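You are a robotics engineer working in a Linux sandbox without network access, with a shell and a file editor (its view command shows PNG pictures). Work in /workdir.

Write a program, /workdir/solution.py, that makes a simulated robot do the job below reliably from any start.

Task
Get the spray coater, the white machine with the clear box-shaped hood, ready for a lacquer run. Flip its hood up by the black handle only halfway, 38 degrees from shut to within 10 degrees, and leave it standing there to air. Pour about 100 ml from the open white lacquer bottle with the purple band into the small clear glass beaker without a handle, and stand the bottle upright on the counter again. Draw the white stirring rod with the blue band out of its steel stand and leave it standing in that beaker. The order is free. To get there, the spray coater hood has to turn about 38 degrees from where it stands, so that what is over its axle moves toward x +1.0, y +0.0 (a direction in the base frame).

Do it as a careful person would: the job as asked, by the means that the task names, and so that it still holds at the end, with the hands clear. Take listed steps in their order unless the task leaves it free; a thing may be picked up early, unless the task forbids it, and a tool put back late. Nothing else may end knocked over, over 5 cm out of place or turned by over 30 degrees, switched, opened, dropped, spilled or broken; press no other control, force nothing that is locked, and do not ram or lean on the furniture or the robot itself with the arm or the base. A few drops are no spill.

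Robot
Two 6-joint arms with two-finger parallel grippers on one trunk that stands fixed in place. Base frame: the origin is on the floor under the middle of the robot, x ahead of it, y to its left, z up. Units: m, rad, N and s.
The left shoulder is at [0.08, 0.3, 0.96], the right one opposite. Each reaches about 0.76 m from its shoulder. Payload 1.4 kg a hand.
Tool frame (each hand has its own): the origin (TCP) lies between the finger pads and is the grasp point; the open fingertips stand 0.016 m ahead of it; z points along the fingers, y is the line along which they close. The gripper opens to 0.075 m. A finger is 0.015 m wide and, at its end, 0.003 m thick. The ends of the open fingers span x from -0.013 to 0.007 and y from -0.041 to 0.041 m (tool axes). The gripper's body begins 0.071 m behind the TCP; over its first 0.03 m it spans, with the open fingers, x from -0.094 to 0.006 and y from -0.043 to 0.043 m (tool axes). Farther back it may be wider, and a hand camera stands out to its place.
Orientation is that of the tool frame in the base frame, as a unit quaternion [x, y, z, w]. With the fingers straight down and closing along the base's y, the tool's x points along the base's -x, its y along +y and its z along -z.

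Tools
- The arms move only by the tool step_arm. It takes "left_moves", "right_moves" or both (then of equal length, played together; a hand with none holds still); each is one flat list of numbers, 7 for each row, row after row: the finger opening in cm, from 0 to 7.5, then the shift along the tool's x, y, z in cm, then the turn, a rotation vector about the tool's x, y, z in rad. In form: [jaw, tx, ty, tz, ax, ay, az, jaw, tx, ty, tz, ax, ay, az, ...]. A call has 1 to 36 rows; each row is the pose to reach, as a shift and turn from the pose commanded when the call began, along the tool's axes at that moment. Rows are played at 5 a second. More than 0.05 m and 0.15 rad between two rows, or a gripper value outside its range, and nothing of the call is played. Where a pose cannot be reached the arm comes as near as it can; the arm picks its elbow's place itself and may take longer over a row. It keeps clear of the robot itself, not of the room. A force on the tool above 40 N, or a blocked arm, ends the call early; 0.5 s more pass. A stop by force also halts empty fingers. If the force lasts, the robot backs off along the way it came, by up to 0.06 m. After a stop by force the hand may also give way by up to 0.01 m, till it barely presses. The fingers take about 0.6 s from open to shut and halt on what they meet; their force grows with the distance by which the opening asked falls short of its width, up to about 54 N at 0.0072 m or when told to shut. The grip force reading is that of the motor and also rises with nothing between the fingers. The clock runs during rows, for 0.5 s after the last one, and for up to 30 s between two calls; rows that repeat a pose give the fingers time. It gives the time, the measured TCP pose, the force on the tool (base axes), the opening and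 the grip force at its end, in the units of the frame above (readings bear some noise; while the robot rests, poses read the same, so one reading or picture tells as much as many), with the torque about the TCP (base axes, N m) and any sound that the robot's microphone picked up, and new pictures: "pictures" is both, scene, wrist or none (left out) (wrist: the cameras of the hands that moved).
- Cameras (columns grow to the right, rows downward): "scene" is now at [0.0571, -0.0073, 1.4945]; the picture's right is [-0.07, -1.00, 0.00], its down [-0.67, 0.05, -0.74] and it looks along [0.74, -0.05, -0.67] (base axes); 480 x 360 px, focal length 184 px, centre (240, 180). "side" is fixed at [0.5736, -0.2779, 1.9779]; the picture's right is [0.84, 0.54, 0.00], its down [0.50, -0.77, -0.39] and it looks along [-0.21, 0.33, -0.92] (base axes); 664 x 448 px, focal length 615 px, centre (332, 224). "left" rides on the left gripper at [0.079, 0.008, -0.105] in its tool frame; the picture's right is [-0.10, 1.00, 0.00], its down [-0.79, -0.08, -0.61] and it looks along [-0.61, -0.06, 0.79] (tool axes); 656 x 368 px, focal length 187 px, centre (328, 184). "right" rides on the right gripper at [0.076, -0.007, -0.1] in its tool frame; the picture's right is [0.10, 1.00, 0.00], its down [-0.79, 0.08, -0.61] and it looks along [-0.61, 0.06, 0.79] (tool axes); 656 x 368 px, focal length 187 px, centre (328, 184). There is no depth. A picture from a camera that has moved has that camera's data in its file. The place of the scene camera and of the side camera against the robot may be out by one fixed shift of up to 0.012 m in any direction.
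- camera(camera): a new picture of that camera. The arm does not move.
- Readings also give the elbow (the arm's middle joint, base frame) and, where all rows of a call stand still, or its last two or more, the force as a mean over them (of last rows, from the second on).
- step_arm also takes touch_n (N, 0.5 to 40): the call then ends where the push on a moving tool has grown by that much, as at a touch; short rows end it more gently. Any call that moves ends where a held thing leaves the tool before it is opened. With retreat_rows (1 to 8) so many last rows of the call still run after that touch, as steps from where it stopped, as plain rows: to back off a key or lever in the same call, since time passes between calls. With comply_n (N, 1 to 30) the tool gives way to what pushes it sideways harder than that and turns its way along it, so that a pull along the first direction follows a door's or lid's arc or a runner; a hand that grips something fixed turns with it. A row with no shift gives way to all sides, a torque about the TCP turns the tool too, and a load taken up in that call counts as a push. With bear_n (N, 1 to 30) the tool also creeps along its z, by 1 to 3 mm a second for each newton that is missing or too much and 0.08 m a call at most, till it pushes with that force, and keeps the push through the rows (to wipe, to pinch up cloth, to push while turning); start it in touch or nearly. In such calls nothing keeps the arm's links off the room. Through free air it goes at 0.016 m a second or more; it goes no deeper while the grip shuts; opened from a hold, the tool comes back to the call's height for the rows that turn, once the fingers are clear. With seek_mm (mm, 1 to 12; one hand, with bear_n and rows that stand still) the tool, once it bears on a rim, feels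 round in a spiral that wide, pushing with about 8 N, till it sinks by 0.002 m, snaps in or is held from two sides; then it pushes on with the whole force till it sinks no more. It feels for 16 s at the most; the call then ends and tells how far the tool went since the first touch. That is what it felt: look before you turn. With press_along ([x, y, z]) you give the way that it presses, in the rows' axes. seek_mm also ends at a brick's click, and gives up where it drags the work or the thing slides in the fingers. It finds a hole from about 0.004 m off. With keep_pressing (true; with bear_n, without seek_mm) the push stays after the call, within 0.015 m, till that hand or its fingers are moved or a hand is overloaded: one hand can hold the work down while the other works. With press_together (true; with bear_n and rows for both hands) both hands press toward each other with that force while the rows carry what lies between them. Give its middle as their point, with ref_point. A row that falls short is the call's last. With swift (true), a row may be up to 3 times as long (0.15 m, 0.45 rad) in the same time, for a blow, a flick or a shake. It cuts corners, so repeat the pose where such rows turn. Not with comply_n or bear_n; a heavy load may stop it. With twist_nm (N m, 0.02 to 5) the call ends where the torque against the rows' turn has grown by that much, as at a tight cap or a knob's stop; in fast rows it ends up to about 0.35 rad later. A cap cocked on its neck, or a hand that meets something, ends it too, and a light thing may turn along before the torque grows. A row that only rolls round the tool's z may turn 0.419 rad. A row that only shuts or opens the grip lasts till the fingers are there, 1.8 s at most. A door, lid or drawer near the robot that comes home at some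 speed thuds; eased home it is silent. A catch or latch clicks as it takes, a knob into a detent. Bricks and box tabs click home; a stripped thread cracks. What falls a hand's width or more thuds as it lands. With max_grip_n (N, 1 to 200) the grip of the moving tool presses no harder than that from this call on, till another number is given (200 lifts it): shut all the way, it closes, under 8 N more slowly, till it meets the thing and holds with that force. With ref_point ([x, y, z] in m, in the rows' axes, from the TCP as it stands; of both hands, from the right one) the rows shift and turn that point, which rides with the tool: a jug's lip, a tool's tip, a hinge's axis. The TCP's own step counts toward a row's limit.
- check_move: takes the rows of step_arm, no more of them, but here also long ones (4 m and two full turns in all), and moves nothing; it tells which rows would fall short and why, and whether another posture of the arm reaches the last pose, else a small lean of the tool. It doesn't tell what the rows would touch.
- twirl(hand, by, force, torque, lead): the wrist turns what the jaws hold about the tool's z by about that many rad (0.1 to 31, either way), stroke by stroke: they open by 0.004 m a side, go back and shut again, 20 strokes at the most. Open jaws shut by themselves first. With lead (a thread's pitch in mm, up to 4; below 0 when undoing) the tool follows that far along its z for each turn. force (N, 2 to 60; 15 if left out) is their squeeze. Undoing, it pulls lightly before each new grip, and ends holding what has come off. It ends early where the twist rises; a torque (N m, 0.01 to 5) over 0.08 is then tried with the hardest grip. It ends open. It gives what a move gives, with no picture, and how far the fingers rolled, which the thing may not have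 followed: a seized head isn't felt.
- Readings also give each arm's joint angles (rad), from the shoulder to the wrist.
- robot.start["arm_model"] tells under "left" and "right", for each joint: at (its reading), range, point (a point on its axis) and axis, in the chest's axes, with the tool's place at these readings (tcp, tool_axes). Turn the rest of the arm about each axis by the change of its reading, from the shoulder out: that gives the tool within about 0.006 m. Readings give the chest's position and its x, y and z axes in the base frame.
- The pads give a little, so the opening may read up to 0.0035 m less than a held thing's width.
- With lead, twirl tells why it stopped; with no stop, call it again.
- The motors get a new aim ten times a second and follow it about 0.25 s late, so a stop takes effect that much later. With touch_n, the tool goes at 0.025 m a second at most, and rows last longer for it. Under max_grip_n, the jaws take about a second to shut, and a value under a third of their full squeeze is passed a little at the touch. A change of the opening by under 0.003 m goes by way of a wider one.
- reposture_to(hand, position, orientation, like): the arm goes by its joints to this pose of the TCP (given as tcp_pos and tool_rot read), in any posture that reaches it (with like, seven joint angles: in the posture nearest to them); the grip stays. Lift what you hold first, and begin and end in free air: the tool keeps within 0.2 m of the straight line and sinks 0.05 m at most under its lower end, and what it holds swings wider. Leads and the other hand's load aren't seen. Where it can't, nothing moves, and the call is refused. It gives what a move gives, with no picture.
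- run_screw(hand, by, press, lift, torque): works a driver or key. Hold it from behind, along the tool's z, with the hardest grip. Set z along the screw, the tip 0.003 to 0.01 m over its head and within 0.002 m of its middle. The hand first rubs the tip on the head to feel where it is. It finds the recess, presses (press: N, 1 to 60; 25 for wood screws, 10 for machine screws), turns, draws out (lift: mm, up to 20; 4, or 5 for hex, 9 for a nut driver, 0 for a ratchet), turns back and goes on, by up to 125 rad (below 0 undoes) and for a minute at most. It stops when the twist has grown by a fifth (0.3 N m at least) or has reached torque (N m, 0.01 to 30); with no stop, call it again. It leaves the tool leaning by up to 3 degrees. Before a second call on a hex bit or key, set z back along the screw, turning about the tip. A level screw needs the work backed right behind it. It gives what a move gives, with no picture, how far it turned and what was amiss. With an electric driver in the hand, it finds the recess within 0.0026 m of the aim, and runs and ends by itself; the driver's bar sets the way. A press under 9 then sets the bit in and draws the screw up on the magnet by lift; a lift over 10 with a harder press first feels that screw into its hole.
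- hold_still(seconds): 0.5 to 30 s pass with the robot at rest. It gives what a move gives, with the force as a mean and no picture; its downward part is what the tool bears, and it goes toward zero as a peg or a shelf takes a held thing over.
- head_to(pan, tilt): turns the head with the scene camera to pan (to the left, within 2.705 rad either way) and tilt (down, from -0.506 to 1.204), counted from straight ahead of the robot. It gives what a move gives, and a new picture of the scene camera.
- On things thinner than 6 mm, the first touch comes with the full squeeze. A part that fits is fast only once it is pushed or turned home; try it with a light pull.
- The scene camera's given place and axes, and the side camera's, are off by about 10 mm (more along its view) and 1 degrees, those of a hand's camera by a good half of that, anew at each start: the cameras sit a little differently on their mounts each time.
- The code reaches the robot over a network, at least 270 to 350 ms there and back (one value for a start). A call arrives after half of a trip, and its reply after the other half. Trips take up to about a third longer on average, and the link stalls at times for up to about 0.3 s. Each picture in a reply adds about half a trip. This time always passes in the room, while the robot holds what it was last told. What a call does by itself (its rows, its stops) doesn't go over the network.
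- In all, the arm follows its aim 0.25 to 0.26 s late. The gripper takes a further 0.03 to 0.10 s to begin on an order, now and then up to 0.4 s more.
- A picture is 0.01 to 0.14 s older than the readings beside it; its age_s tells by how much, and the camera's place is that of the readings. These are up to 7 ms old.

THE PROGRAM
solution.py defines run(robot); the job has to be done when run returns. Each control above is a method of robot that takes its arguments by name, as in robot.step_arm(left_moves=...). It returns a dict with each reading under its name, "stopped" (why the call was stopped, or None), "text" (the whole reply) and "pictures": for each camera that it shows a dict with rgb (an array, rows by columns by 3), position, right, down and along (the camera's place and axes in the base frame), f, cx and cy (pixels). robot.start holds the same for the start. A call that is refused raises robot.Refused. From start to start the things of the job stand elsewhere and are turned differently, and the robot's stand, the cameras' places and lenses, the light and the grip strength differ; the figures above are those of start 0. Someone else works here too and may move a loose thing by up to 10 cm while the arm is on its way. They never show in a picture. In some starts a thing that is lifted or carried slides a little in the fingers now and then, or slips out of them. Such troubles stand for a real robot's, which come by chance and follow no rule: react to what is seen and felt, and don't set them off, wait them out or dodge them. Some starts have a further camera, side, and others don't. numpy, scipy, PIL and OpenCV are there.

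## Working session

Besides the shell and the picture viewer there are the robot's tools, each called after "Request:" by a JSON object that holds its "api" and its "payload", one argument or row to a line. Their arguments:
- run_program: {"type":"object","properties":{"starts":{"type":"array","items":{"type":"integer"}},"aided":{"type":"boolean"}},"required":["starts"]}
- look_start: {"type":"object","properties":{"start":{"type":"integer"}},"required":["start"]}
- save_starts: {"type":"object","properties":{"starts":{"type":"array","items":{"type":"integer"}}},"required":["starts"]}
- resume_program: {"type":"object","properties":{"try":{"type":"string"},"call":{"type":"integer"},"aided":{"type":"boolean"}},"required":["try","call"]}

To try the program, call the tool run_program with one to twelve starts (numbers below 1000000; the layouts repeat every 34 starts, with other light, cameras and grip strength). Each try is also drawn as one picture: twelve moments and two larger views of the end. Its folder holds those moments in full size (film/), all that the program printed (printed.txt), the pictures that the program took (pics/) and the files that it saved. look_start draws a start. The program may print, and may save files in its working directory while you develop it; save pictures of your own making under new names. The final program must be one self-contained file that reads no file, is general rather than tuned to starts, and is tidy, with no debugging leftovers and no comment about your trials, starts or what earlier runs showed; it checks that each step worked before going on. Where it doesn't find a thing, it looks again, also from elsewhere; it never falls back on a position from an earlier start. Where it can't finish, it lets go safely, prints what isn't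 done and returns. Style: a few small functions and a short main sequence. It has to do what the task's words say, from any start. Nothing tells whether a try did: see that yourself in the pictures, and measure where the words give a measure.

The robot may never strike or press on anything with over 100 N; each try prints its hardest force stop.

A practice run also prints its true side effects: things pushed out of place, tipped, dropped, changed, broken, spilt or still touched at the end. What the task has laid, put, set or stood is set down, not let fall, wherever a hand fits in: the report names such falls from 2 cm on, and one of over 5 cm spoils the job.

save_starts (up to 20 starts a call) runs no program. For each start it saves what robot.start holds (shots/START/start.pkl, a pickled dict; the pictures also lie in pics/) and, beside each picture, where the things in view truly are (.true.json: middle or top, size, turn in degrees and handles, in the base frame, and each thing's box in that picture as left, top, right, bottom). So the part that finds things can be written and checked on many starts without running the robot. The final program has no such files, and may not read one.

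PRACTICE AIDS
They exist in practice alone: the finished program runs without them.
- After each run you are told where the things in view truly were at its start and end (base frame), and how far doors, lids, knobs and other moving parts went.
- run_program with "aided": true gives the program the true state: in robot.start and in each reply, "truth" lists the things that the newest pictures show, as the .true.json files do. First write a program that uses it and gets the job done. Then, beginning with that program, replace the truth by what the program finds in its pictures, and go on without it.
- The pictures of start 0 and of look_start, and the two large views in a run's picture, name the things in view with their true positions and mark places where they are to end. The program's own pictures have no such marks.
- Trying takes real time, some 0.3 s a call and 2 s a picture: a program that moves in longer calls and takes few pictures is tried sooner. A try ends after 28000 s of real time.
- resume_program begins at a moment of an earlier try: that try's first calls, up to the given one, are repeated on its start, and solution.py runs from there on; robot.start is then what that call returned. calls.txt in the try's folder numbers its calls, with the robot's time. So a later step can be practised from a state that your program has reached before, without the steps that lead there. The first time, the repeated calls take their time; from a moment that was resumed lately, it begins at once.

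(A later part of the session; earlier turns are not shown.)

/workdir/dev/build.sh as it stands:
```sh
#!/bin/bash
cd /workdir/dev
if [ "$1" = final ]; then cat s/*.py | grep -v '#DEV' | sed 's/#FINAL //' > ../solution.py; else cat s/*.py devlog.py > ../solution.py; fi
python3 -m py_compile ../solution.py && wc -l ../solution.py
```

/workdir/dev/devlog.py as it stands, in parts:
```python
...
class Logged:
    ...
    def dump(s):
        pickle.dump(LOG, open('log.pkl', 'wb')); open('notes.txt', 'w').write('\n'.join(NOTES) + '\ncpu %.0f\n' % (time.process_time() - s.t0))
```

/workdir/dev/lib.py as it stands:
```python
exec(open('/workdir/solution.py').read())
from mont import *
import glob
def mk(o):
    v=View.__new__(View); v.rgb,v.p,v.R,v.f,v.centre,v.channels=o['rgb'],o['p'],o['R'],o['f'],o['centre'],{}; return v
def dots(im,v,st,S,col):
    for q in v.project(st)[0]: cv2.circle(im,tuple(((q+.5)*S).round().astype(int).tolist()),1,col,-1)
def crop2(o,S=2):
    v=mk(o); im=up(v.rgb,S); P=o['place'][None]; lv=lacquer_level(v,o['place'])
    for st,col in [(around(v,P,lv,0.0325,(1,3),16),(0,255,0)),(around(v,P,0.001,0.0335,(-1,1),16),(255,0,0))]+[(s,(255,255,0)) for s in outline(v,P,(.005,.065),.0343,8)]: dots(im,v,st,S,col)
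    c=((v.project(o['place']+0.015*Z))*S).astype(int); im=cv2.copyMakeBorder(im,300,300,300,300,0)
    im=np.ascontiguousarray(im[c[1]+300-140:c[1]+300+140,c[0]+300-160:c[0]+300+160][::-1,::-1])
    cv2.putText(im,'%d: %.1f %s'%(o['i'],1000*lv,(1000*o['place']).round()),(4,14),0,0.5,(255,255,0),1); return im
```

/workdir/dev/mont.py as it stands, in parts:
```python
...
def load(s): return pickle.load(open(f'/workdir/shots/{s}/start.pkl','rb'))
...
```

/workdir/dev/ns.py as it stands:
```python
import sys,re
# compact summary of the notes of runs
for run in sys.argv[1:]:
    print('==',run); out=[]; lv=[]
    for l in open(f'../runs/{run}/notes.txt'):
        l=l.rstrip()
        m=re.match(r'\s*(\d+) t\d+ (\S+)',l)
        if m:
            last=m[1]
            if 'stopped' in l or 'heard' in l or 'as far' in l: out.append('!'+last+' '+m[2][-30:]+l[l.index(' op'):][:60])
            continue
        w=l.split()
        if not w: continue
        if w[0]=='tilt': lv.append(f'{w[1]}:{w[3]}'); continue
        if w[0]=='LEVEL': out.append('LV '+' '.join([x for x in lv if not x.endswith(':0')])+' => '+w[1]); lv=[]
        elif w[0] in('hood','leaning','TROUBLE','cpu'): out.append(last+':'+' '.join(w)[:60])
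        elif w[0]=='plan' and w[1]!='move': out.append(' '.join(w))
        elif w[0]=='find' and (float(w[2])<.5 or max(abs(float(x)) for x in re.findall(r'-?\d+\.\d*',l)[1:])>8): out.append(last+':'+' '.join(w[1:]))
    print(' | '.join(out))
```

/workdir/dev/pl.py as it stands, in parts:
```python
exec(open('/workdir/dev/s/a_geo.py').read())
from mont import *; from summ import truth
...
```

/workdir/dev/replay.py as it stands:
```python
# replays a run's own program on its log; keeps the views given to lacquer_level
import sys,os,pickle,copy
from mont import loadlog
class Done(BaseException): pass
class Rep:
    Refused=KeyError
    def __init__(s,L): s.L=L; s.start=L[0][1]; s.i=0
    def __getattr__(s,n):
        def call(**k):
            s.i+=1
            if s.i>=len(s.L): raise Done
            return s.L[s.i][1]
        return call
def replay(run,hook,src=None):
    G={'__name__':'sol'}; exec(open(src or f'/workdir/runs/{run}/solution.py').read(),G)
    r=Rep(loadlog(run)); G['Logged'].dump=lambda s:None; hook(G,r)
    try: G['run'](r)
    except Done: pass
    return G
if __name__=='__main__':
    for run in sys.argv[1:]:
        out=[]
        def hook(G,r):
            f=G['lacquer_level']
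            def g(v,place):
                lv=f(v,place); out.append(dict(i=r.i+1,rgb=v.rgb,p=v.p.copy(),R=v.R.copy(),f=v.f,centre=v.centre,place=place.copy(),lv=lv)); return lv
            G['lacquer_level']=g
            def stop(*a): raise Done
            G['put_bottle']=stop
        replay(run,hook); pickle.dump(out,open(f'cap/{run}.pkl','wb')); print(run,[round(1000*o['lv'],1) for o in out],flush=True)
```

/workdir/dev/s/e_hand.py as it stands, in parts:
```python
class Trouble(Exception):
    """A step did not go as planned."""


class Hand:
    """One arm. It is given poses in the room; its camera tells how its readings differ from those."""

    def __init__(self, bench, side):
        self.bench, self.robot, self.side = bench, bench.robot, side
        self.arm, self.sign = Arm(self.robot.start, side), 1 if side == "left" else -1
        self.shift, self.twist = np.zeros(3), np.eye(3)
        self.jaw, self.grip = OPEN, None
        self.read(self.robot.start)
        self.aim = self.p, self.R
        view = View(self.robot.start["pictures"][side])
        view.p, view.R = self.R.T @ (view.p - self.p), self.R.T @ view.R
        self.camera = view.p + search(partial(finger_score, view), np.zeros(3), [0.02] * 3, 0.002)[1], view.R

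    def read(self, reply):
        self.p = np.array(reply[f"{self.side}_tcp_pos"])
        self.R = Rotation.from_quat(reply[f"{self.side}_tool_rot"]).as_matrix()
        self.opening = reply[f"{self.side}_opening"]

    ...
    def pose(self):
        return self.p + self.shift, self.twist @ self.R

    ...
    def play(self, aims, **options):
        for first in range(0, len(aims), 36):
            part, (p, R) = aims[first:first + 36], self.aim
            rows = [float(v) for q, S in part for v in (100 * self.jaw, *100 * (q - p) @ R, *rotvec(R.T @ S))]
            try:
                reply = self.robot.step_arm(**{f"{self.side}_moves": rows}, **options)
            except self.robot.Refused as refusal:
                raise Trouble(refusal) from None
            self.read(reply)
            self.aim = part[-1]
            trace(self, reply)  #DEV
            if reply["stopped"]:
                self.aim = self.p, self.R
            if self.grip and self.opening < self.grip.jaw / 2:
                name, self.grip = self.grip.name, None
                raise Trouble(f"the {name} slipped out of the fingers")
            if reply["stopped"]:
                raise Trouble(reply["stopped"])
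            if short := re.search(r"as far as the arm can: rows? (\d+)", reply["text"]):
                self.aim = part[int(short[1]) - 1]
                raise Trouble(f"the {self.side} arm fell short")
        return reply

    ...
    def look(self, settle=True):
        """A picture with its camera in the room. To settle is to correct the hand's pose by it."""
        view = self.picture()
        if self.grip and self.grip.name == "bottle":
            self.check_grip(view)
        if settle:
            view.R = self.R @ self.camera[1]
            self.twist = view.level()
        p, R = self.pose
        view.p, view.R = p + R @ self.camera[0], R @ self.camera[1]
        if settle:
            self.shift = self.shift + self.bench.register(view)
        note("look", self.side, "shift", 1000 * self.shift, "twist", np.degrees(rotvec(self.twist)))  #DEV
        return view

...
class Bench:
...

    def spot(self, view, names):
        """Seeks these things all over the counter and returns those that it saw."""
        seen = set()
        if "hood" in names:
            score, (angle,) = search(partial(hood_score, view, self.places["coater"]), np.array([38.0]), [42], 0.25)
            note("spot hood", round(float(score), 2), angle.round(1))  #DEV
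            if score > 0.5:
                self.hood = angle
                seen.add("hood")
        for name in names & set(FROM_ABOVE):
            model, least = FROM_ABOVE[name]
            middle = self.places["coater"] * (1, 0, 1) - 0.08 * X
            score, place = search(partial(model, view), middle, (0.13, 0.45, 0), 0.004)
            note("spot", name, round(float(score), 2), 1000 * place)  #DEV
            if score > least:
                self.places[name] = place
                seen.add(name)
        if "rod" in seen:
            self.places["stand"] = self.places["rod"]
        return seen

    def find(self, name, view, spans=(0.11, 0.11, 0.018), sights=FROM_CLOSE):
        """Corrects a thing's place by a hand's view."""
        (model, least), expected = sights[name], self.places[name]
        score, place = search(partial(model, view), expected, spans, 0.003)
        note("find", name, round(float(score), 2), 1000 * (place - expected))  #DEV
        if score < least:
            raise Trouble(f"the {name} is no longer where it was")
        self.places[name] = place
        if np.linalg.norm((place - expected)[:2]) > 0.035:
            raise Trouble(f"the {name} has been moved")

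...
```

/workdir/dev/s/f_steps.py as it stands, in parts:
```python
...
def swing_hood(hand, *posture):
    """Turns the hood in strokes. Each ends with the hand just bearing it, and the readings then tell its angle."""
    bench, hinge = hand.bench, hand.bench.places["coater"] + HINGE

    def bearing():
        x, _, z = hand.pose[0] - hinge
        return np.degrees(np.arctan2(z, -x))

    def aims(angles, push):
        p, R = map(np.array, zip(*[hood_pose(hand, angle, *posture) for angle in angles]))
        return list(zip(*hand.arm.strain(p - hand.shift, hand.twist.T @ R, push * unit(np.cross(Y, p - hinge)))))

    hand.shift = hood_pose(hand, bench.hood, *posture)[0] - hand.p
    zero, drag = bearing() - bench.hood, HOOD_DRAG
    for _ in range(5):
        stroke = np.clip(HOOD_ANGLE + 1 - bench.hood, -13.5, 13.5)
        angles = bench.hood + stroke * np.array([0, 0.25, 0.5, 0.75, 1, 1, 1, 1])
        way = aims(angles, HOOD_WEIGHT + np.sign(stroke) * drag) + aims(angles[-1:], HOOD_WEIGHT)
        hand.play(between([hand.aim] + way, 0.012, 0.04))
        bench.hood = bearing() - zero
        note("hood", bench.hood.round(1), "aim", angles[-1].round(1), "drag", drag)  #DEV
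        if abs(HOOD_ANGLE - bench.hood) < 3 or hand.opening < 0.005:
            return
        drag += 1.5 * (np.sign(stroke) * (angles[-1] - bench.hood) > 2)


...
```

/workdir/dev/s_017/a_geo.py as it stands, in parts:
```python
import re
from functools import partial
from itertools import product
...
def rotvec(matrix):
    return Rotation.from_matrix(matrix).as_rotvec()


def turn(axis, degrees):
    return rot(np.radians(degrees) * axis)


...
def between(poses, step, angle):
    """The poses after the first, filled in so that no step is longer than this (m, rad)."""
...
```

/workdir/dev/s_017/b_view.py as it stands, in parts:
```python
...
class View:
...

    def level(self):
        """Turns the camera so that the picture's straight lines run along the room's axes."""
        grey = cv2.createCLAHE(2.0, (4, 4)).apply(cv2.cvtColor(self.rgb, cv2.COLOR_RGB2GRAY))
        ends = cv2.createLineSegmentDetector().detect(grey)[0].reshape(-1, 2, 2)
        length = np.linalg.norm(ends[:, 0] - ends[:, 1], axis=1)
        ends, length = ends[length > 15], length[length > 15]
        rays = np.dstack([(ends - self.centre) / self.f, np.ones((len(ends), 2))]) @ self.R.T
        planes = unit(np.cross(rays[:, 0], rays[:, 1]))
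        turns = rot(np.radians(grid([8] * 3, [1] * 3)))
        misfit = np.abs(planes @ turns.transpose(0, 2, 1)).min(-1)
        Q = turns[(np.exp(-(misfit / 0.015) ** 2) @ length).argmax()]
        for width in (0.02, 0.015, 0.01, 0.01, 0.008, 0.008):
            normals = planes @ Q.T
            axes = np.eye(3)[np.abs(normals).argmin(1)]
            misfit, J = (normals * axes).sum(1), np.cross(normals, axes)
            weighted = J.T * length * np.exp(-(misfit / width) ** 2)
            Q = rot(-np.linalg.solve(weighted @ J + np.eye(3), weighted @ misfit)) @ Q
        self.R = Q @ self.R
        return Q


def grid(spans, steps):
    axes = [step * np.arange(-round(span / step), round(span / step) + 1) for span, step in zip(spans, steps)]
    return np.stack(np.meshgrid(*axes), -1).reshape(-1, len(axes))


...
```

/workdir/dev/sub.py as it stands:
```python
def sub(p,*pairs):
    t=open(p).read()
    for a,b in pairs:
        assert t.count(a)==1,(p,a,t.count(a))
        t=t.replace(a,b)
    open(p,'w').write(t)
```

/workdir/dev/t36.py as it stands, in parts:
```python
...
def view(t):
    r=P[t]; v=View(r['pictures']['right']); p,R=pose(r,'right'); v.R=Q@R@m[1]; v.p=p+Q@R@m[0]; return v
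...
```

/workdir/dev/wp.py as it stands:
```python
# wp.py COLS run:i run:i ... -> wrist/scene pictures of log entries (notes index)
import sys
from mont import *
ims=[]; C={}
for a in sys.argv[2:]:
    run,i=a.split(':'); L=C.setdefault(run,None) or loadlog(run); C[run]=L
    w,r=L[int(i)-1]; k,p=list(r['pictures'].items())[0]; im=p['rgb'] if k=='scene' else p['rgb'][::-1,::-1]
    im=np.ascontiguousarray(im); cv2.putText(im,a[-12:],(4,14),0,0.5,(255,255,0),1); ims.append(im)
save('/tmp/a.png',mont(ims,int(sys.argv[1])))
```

```bash
cd /workdir/dev; python3 ns.py 020_start{236,309,344,418,523,631} | sed 's/np.float64//g;s/\(\.[0-9]\)[0-9]\{5,\}/\1/g'; sed -n '/reach the handle/,$p' ../runs/020_start523/notes.txt | sed 's/attempt.persist.//' | cut -c1-150 | head -50
```

```text
== 020_start236
plan reach the handle ['left', (12, 24), (-25, -10), 90] room 30 | 15:hood 13.1 aim 13.3 drag 6 | 16:hood 25.4 aim 26.6 drag 6.0 | 17:hood 37.0 aim 38.9 drag 6.0 | plan take the bottle and pour ['right', 20, 0] room 19 | plan pour ['right', (18.8), 8, 1] room 22 | plan reach the rod ['left', -15] room 61 | plan put the rod into the beaker [15, 12, 0.13, 0.05] room 35 | 93:beaker 0.46 [-1.1 -0.2 1.7] | LV 77.8:12.5 77.8:17.0 77.8:19.5 77.8:21.5 77.8:23.0 78.6:25.0 78.6:27.5 78.6:28.0 79.4:29.5 80.2:32.0 => 30.0 | 102:leaning 0.65 [-30.8 -9. 177.4] | 103:cpu 36
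== 020_start309
plan reach the handle ['left', (12, 24), (-25, -10), 90] room 34 | 15:hood 12.5 aim 13.0 drag 6 | 16:hood 25.4 aim 26.0 drag 6.0 | 17:hood 39.0 aim 38.9 drag 6.0 | plan take the bottle and pour ['right', 20, -10] room 21 | plan pour ['right', (19.8), 48, -1] room 23 | plan reach the rod ['left', -15] room 61 | plan put the rod into the beaker [-30, 12, 0.1, 0.05] room 27 | LV 77.8:4.5 77.8:8.5 77.8:8.5 78.6:11.5 78.6:14.0 78.6:15.5 79.4:17.0 80.2:20.5 80.2:21.5 81.0:24.5 81.0:26.5 81.0:27.0 81.8:29.5 81.8:30.5 => 30.0 | 108:leaning 0.61 [-21.5 34.1 173.3] | 109:cpu 37
== 020_start344
plan take the bottle and pour ['right', 20, 0] room 19 | 11:bottle 0.87 [12. 2.6 1.1] | plan pour ['right', (21.7), 72, -1] room 20 | plan reach the handle ['left', (0, 24), (-12, -18), 90] room 24 | 79:hood 11.9 aim 12.8 drag 6 | 80:hood 24.4 aim 25.4 drag 6.0 | 81:hood 36.8 aim 37.9 drag 6.0 | plan reach the rod ['left', -15] room 61 | plan put the rod into the beaker [-15, 12, 0.1, 0.05] room 30 | 98:beaker 0.41 [-0.9 0.8 1.1] | LV 77.8:4.5 77.8:7.5 77.8:9.0 78.6:13.0 78.6:13.0 79.4:18.5 79.4:21.0 79.4:22.5 80.2:23.5 81.0:27.0 81.0:28.5 81.8:31.5 => 32.5 | 107:leaning 0.65 [-82.5 16.1 175.3] | 108:cpu 37
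== 020_start418
plan reach the handle ['left', (12, 12), (-25, -18), 90] room 43 | 15:hood 12.8 aim 13.1 drag 6 | 16:hood 24.6 aim 26.3 drag 6.0 | 17:hood 36.3 aim 38.1 drag 6.0 | plan take the bottle and pour ['right', 20, 0] room 19 | plan pour ['right', (19.8), 48, -1] room 22 | plan reach the rod ['left', -15] room 61 | plan put the rod into the beaker [-15, 22, 0.1, 0.05] room 25 | 101:beaker 0.35 [ 0. -1.5 0. ] | LV 80.0:9.5 80.0:13.0 80.0:15.5 80.0:17.0 80.8:19.5 80.8:20.5 81.6:22.0 82.4:26.5 82.4:28.0 83.2:31.0 => 32.0 | 110:leaning 0.61 [-64.8 18.4 181.3] | 111:cpu 41
== 020_start523
plan take the bottle and pour ['right', 20, 0] room 19 | 11:bottle 0.81 [-10.9 0.4 -0.4] | 13:bottle 0.72 [9.8 2.4 1.5] | plan pour ['right', (16.9), 64, -1] room 21 | plan reach the handle ['left', (0, 24), (-12, -18), -90] room 49 | !79 /persist/raise_hood/swing_hood op9.9 stopped in row 29 (left hand): the arm was blocked (h | 81:TROUBLE stopped in row 29 (left hand): the arm was blocked ( | plan reach the handle ['left', (0, 12), (-12, -18), -90] room 67 | 92:TROUBLE the fingers missed the handle | plan reach the handle ['left', (0, 12), (-12, -18), -90] room 60 | 102:hood 17.8 aim 18.3 drag 6 | 103:hood 31.9 aim 31.3 drag 6.0 | 104:hood 39.5 aim 39.0 drag 6.0 | plan reach the rod ['left', 0] room 61 | plan put the rod into the beaker [0, 12, 0.13, 0.05] room 35 | LV 80.0:7.5 80.0:11.0 80.0:13.0 80.0:14.0 80.8:17.0 80.8:18.5 81.6:21.0 81.6:22.5 82.4:25.5 82.4:26.5 83.2:29.5 => 31.5 | 130:leaning 0.68 [-65.1 5.6 175.1] | 131:cpu 46
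== 020_start631
plan reach the handle ['left', (0, 0), (-12, -18), -90] room 69 | 15:hood 11.3 aim 13.0 drag 6 | 16:hood 23.5 aim 24.8 drag 6.0 | 17:hood 36.2 aim 37.0 drag 6.0 | plan take the bottle and pour ['right', 20, 0] room 21 | plan pour ['right', (20.6), 64, -1] room 21 | 37:beaker 0.68 [11.4 7.5 3. ] | plan reach the rod ['left', 0] room 61 | plan put the rod into the beaker [-15, 12, 0.13, 0.05] room 35 | 99:beaker 0.46 [2.5 0.2 0.4] | LV 77.8:5.0 77.8:8.5 77.8:10.5 77.8:11.0 78.6:13.5 78.6:15.0 79.4:16.5 80.2:20.0 80.2:22.0 80.2:22.5 81.0:24.5 81.0:25.5 81.8:29.0 81.8:30.5 => 27.0 | 108:leaning 0.65 [-73.1 25.5 175.7] | 109:cpu 36
      plan reach the handle ['left', (0, 24), (-12, -18), -90] room 49
      plan move [] room 49
 73 t144 raise_hood/travel/move l p[ 491  142 1140] lag[4 0 2] sag[-0.2 -0.4  0.5] op35.0 
 74 t145 raise_hood/look/picture l p[ 491  142 1141] lag[3 0 1] sag[-0.  -0.2  0.3] op35.0 
      coater 0.45
      look left shift [ 13.1   1.9 -20.8] twist [ 3.   4.2 -0.8]
 75 t148 raise_hood/move l p[ 531  140 1139] lag[ 4 -1  3] sag[-0.6 -0.6  0.1] op35.0 
 76 t149 raise_hood/look/picture l p[ 531  140 1139] lag[ 4 -1  3] sag[-0.6 -0.6  0.1] op35.0 
      coater 0.41
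      look left shift [ 14.3  -0.5 -21.6] twist [ 2.8  4.4 -1.1]
 77 t152 raise_hood/move l p[ 577  142 1120] lag[3 0 2] sag[-0.2 -0.6 -0.1] op35.0 
 78 t154 raise_hood/set_jaw l p[ 578  142 1120] lag[3 0 2] sag[-0.3 -0.6  0. ] op9.9 
 79 t161 raise_hood/swing_hood l p[ 567  143 1164] lag[-4  1 82] sag[ -3.6 -14.6  -0.8] op9.9 stopped in row 29 (left hand): the arm was blocked (hand
 80 t163 raise_hood/set_jaw l p[ 568  143 1166] lag[ 0  0 -1] sag[ 0.   0.2 -0. ] op31.7 
 81 t166 raise_hood/move l p[ 490  147 1187] lag[-3  0 -6] sag[-0.2  1.3  0.2] op31.7 
      TROUBLE stopped in row 29 (left hand): the arm was blocked (hand on something outside); the commanded pose is now the measured one
      plan move [] room 36
 82 t170 survey/park/travel/move l p[ 233  411 1102] lag[ 0 -2  1] sag[-0.1  0.7 -0.3] op31.7 
      coater 0.49
      spot hood 0.9 8.0
      spot bottle 0.38 [530.7   5.  900. ]
      spot rod 0.61 [450.7 320.2 900. ]
      spot beaker 0.56 [464.2 149.8 900. ]
      coater 0.49
      spot hood 0.9 8.0
      spot bottle 0.37 [530.5   5.  900. ]
      spot rod 0.61 [450.7 320.  900. ]
      spot beaker 0.56 [464.5 150.  900. ]
      plan reach the handle ['left', (0, 12), (-12, -18), -90] room 67
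      plan move [] room 47
 85 t180 raise_hood/travel/move l p[ 477  150 1154] lag[ 1 -3  0] sag[-0.5  0.4  0.2] op34.8 
 86 t181 raise_hood/look/picture l p[ 477  149 1154] lag[ 1 -3 -1] sag[-0.5  0.4  0.2] op34.8 
      coater 0.33
      look left shift [-28.5  -3.7 -39.4] twist [ 3.2 -6.4 -0.3]
 87 t185 raise_hood/move l p[ 560  145 1194] lag[ 3  0 -8] sag[-0.4  1.5  0. ] op34.8 
 88 t186 raise_hood/look/picture l p[ 560  145 1195] lag[ 3  0 -8] sag[-0.4  1.5  0. ] op34.8 
      coater 0.33
      look left shift [ 16.9  -1.9 -24. ] twist [ 2.7  4.2 -1. ]
 89 t188 raise_hood/move l p[ 568  144 1179] lag[  2   0 -20] sag[0.7 2.3 0.4] op34.7 
 90 t191 raise_hood/set_jaw l p[ 570  145 1171] lag[  1  -1 -12] sag[0.3 1.7 0. ] op0.0 
 91 t192 raise_hood/set_jaw l p[ 569  145 1173] lag[  1  -1 -13] sag[ 0.3  2.  -0.1] op32.2 
 92 t196 raise_hood/move l p[ 492  150 1196] lag[-3 -1 -7] sag[0.2 1.4 0.2] op32.2 
      TROUBLE the fingers missed the handle
      plan move [] room 35
 93 t200 survey/park/travel/move l p[ 235  413 1103] lag[-2 -1  1] sag[-0.1  0.8 -0.2] op32.2 
      coater 0.5
      spot hood 0.81 5.0
      spot bottle 0.37 [532.    3.5 900. ]
      spot rod 0.6 [449.5 324.5 900. ]
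      spot beaker 0.55 [463.9 150.8 900. ]
```

```bash
cd /workdir/dev; python3 wp.py 2 020_start523:76 020_start523:86 020_start523:88 020_start418:101
```

```text
(no output)
```

View /tmp/a.png

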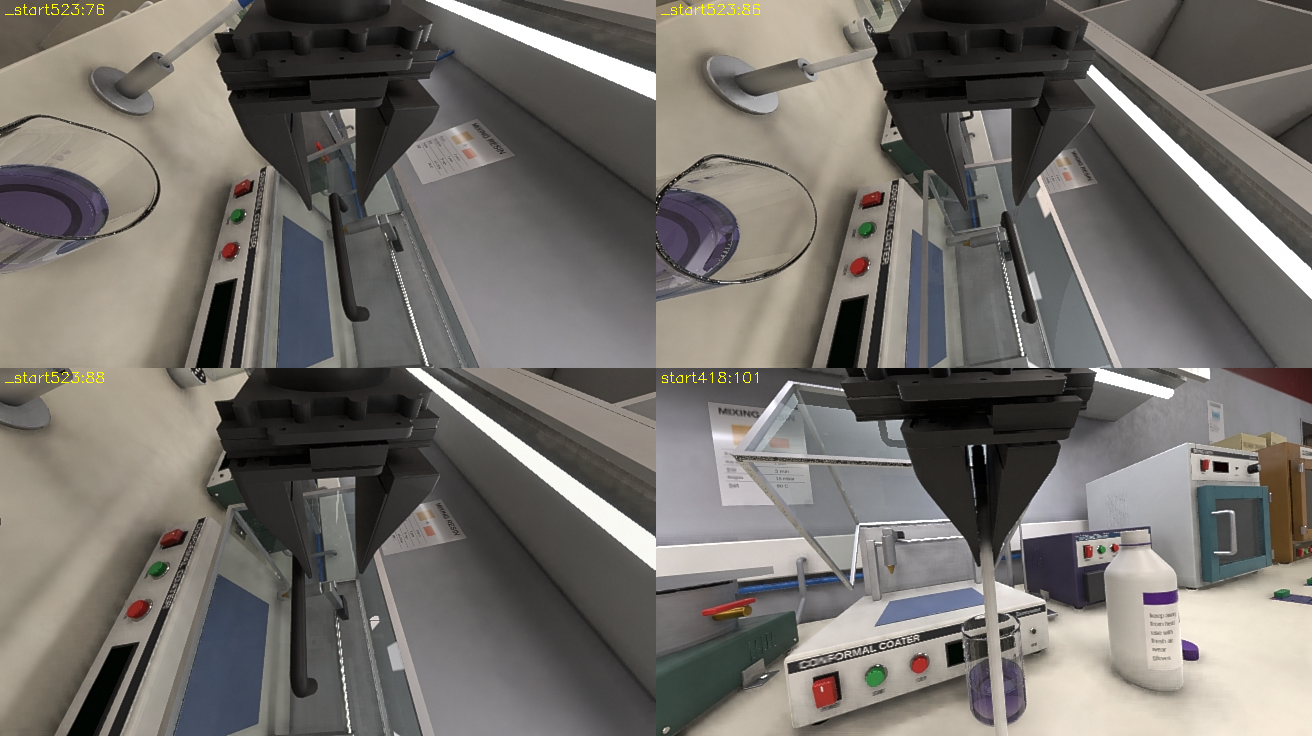

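```bash
cd /workdir/dev; cat > cap3.py <<'EOF'
# keeps all views given to level()
from replay import *
for run in sys.argv[1:]:
    out=[]
    def hook(G,r):
        f=G['View'].level; B=[]; init=G['Bench'].__init__
        def i2(s,robot): B.append(s); init(s,robot)
        G['Bench'].__init__=i2
        def g(v,*a):
            o=dict(i=r.i+1,rgb=v.rgb,p=v.p.copy(),R=v.R.copy(),f=v.f,centre=v.centre,hood=B[0].hood,where=r.L[r.i][0],cam=list(r.L[r.i][1]['pictures'])[0]); o['Q']=f(v,*a); out.append(o); return o['Q']
        G['View'].level=g
    replay(run,hook); pickle.dump(out,open(f'capl/{run}.pkl','wb')); print(run,len(out),flush=True)
EOF
mkdir -p capl; export OMP_NUM_THREADS=1; (python3 cap3.py 020_start{523,236,309} 019_start{218,222} 018_start{211,205} &  python3 cap3.py 020_start{344,418,631} 019_start224 018_start{210,212,220}; wait) | grep start | tr '\n' ' '
cat > /tmp/ed.py <<'EOF'
import sys; sys.path.insert(0,'/workdir/dev')
from sub import sub
sub('s/b_view.py',
('''    def level(self):
        """Turns the camera so that the picture's straight lines run along the room's axes."""''','''    def level(self, hood):
        """Turns the camera so that the picture's straight lines run along the room's axes, or the hood's."""'''),
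('np.abs(planes @ turns.transpose(0, 2, 1)).min(-1)','np.abs(planes @ turns.transpose(0, 2, 1) @ np.c_[np.eye(3), turn(Y, hood)[:, ::2]]).min(-1)'))
sub('s/e_hand.py',('self.twist = view.level()','self.twist = view.level(self.bench.hood)'),('            view.level()\n','            view.level(self.hood)\n'))
EOF
python3 /tmp/ed.py; ./build.sh; cat > t89.py <<'EOF'
exec(open('lib.py').read())
for f in sorted(glob.glob('capl/*.pkl')):
    s=f[5:-4]
    for o in pickle.load(open(f,'rb')):
        v=mk(o); Q=v.level(o['hood']); a,b=np.degrees(rotvec(o['Q'])),np.degrees(rotvec(Q))
        if o['cam']!='scene': s+=' %s%d,%d,%d'%(o['cam'][0],*a.round())
        if np.abs(a-b).max()>.5: s+=' !!%d %s->%s'%(o['i'],a,b)
    print(s,flush=True)
EOF
python3 t89.py
```

```text
020_start344 18 020_start523 26 020_start418 20 020_start236 17 020_start631 17 020_start309 17 019_start224 17 019_start218 17 018_start210 17 019_start222 17 018_start212 17 018_start211 17 018_start220 17 018_start205 16 998 ../solution.py
018_start205 l5,3,-1 l4,3,-1 r0,0,1 r0,0,1 r0,0,1 l2,4,-1 l3,4,0 l5,2,-1 l5,1,0
018_start210 l2,3,-2 l2,3,-2 r-2,1,0 r-2,2,0 r-1,3,-1 l0,2,-2 l1,2,-2 l1,2,-2 l3,1,-2
018_start211 l2,-1,-4 l2,0,-5 l1,-1,-4 l2,-1,-4 l1,-1,-5 l-1,-1,-3 l-1,-1,-3 l-2,1,-3 l0,1,-4
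018_start212 l1,1,0 l1,1,0 l2,-1,0 l2,-1,0 l1,1,1 l0,1,0 l0,1,1 l1,0,0 l1,0,0
018_start220 l-1,1,0 l-1,1,-1 l0,1,0 l0,1,-1 l-2,3,0 l-3,2,1 l-3,2,1 l-2,2,1 l-2,1,0
019_start218 l4,-1,-2 l4,0,-2 l4,0,-2 l4,0,-2 l3,0,-2 l1,0,-2 l1,0,-2 l1,1,-3 l2,1,-2
019_start222 l4,2,-1 l4,2,-1 r0,-3,-2 r0,-2,-2 r-1,-2,-1 l3,2,-1 l3,2,-2 l3,1,-1 l3,1,-1
019_start224 l0,0,-1 l0,0,-1 r0,-2,-1 r0,-2,0 r0,-2,0 l0,-1,-1 l0,-1,-1 l0,-1,-1 l0,-1,-1
020_start236 l-1,-1,-1 l-1,-1,-1 r-3,1,1 r-2,1,1 r-4,1,2 l-1,-2,0 l-1,-2,0 l-1,-1,0 l-1,-1,0
020_start309 l0,1,2 l0,1,2 r1,1,1 r1,1,2 r0,1,2 l-1,4,3 l-1,4,3 l1,4,3 l0,5,2
020_start344 r-5,1,-1 r-5,1,-1 r-3,-2,-1 l5,1,-4 l5,1,-4 l4,-1,-4 l4,-1,-4 l4,-1,-4 l5,-1,-3
020_start418 l1,0,-1 l1,0,-1 r-1,-2,1 r-2,-2,2 r-1,-3,1 l1,1,1 l0,1,1 l0,1,1 l1,1,1 l1,1,0
020_start523 r4,-1,0 r4,-1,0 r2,1,0 l3,4,-1 l3,4,-1 !!84 [ 0.6 -1.2  1.1]->[0.7 7.2 1.1] l3,-6,0 l3,4,-1 !!88 [ 2.7  4.2 -1. ]->[ 2.7 -0.9 -0.9] !!94 [ 0.6 -1.2  1.2]->[0.7 3.2 1.2] !!95 [ 0.6 -1.2  1.1]->[0.6 3.2 1.1] l3,4,-1 l3,4,-1 l0,4,0 l1,4,0 l5,3,0 l5,2,0
020_start631 l0,-3,2 l0,-3,1 r3,-2,1 r2,-3,1 r1,-2,0 l1,-4,0 l1,-4,-1 l-1,-3,0 l-1,-3,0
```

```bash
cd /workdir/dev; cat > /tmp/ed.py <<'EOF'
import sys; sys.path.insert(0,'/workdir/dev')
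from sub import sub
sub('s/b_view.py',
('''    def level(self, hood):
        """Turns the camera so that the picture's straight lines run along the room's axes, or the hood's."""''','''    def level(self, doubt=4):
        """Turns the camera so that the picture's straight lines run along the room's axes, and returns the turn.
        About y it seeks only so many degrees, as a tilted hood offers a second answer there."""'''),
('np.abs(planes @ turns.transpose(0, 2, 1) @ np.c_[np.eye(3), turn(Y, hood)[:, ::2]]).min(-1)','np.abs(planes @ turns.transpose(0, 2, 1)).min(-1)'),
('grid([8] * 3, [1] * 3)','grid((8, doubt, 8), (1, 1, 1))'))
sub('s/e_hand.py',
('''            view.R = self.R @ self.camera[1]
            self.twist = view.level(self.bench.hood)
''','''            view.R = self.pose[1] @ self.camera[1]
            self.twist, self.doubt = view.level(self.doubt) @ self.twist, 4
'''),
('view.level(self.hood)','view.level()'),
('''        self.shift, self.twist = np.zeros(3), np.eye(3)
        self.jaw,''','''        self.shift, self.twist, self.doubt = np.zeros(3), np.eye(3), 8
        self.jaw,'''),
('''            self.shift, self.twist = np.zeros(3), np.eye(3)
            if not''','''            self.shift = np.zeros(3)
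            if not'''),
('''            if score > least:
                self.places[name] = place
''','''            if self.believes(name, place, score / least):
                self.places[name] = place
'''),
('''        if score < least:
            raise Trouble(f"the {name} is no''','''        if not self.believes(name, place, score / least):
            raise Trouble(f"the {name} is no'''),
('''    def spot(self, view, names):''','''    def believes(self, name, place, strength):
        """A faint match counts only where the thing was expected."""
        expected = name in self.places and np.linalg.norm(place - self.places[name]) < 0.012
        return strength > (0.75 if expected else 1)

    def spot(self, view, names):'''),
)
sub('s/f_steps.py',
('''    for _ in range(5):
        stroke''','''    for _ in range(7):
        stroke'''),
('''        hand.play(between([hand.aim] + way, 0.012, 0.04))
        bench.hood = bearing() - zero
''','''        try:
            hand.play(between([hand.aim] + way, 0.012, 0.04))
        except Blocked:  # the soft arm has fallen too far behind its aim: go on from where it is
            drag -= 1.5
        bench.hood = bearing() - zero
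'''))
sub('s/e_hand.py',
('''    """A step did not go as planned."""
''','''    """A step did not go as planned."""


class Blocked(Trouble):
    """The arm could not follow its aim."""
'''),
('''raise Trouble(reply["stopped"])''','''raise (Blocked if "blocked" in reply["stopped"] else Trouble)(reply["stopped"])'''))
EOF
python3 /tmp/ed.py; ./build.sh; cat > t89.py <<'EOF'
exec(open('lib.py').read())
for f in sorted(glob.glob('capl/*.pkl')):
    s=f[5:-4]; T={}
    for o in pickle.load(open(f,'rb')):
        v=mk(o); c=o['cam']
        if c=='scene': Q=v.level()
        else: P=T.get(c,np.eye(3)); v.R=P@v.R; Q=T[c]=v.level(4 if c in T else 8)@P
        a,b=np.degrees(rotvec(o['Q'])),np.degrees(rotvec(Q))
        if np.abs(a-b).max()>.4: s+=' !!%d %s->%s'%(o['i'],a,b)
    print(s,flush=True)
EOF
python3 t89.py; grep -h "hood .* aim" ../runs/01[5-9]*/notes.txt ../runs/02*/notes.txt | awk '{print $6}' | sort | uniq -c
```

```text
1011 ../solution.py
018_start205
018_start210
018_start211
018_start212
018_start220
019_start218
019_start222
019_start224
020_start236
020_start309
020_start344
020_start418
020_start523 !!86 [ 3.2 -6.4 -0.3]->[ 3.2  4.3 -0.6]
020_start631
     25 6
     48 6.0
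      2 7.5
```

```bash
cd /workdir/dev; cat > /tmp/ed.py <<'EOF'
import sys; sys.path.insert(0,'/workdir/dev')
from sub import sub
sub('s/f_steps.py',
('''        try:
            hand.play(between([hand.aim] + way, 0.012, 0.04))
        except Blocked:  # the soft arm has fallen too far behind its aim: go on from where it is
            drag -= 1.5
''','''        with suppress(Blocked):  # the soft arm may fall far behind its aim; the next stroke goes on from there
            hand.play(between([hand.aim] + way, 0.012, 0.04))
'''))
sub('s/a_geo.py',('from functools','from contextlib import suppress\nfrom functools'))
EOF
python3 /tmp/ed.py; ./build.sh; python3 -c "
import random; random.seed(5)
print([L+34*random.randrange(40,20000) for L in (9,11,12,15,17,21,22,23,24,25,27,28,29,30,31,33)])"
```

```text
1010 ../solution.py
[285949, 400803, 591884, 33675, 520115, 278821, 59148, 176109, 127490, 415573, 523967, 276074, 425573, 607168, 114985, 640797]
```

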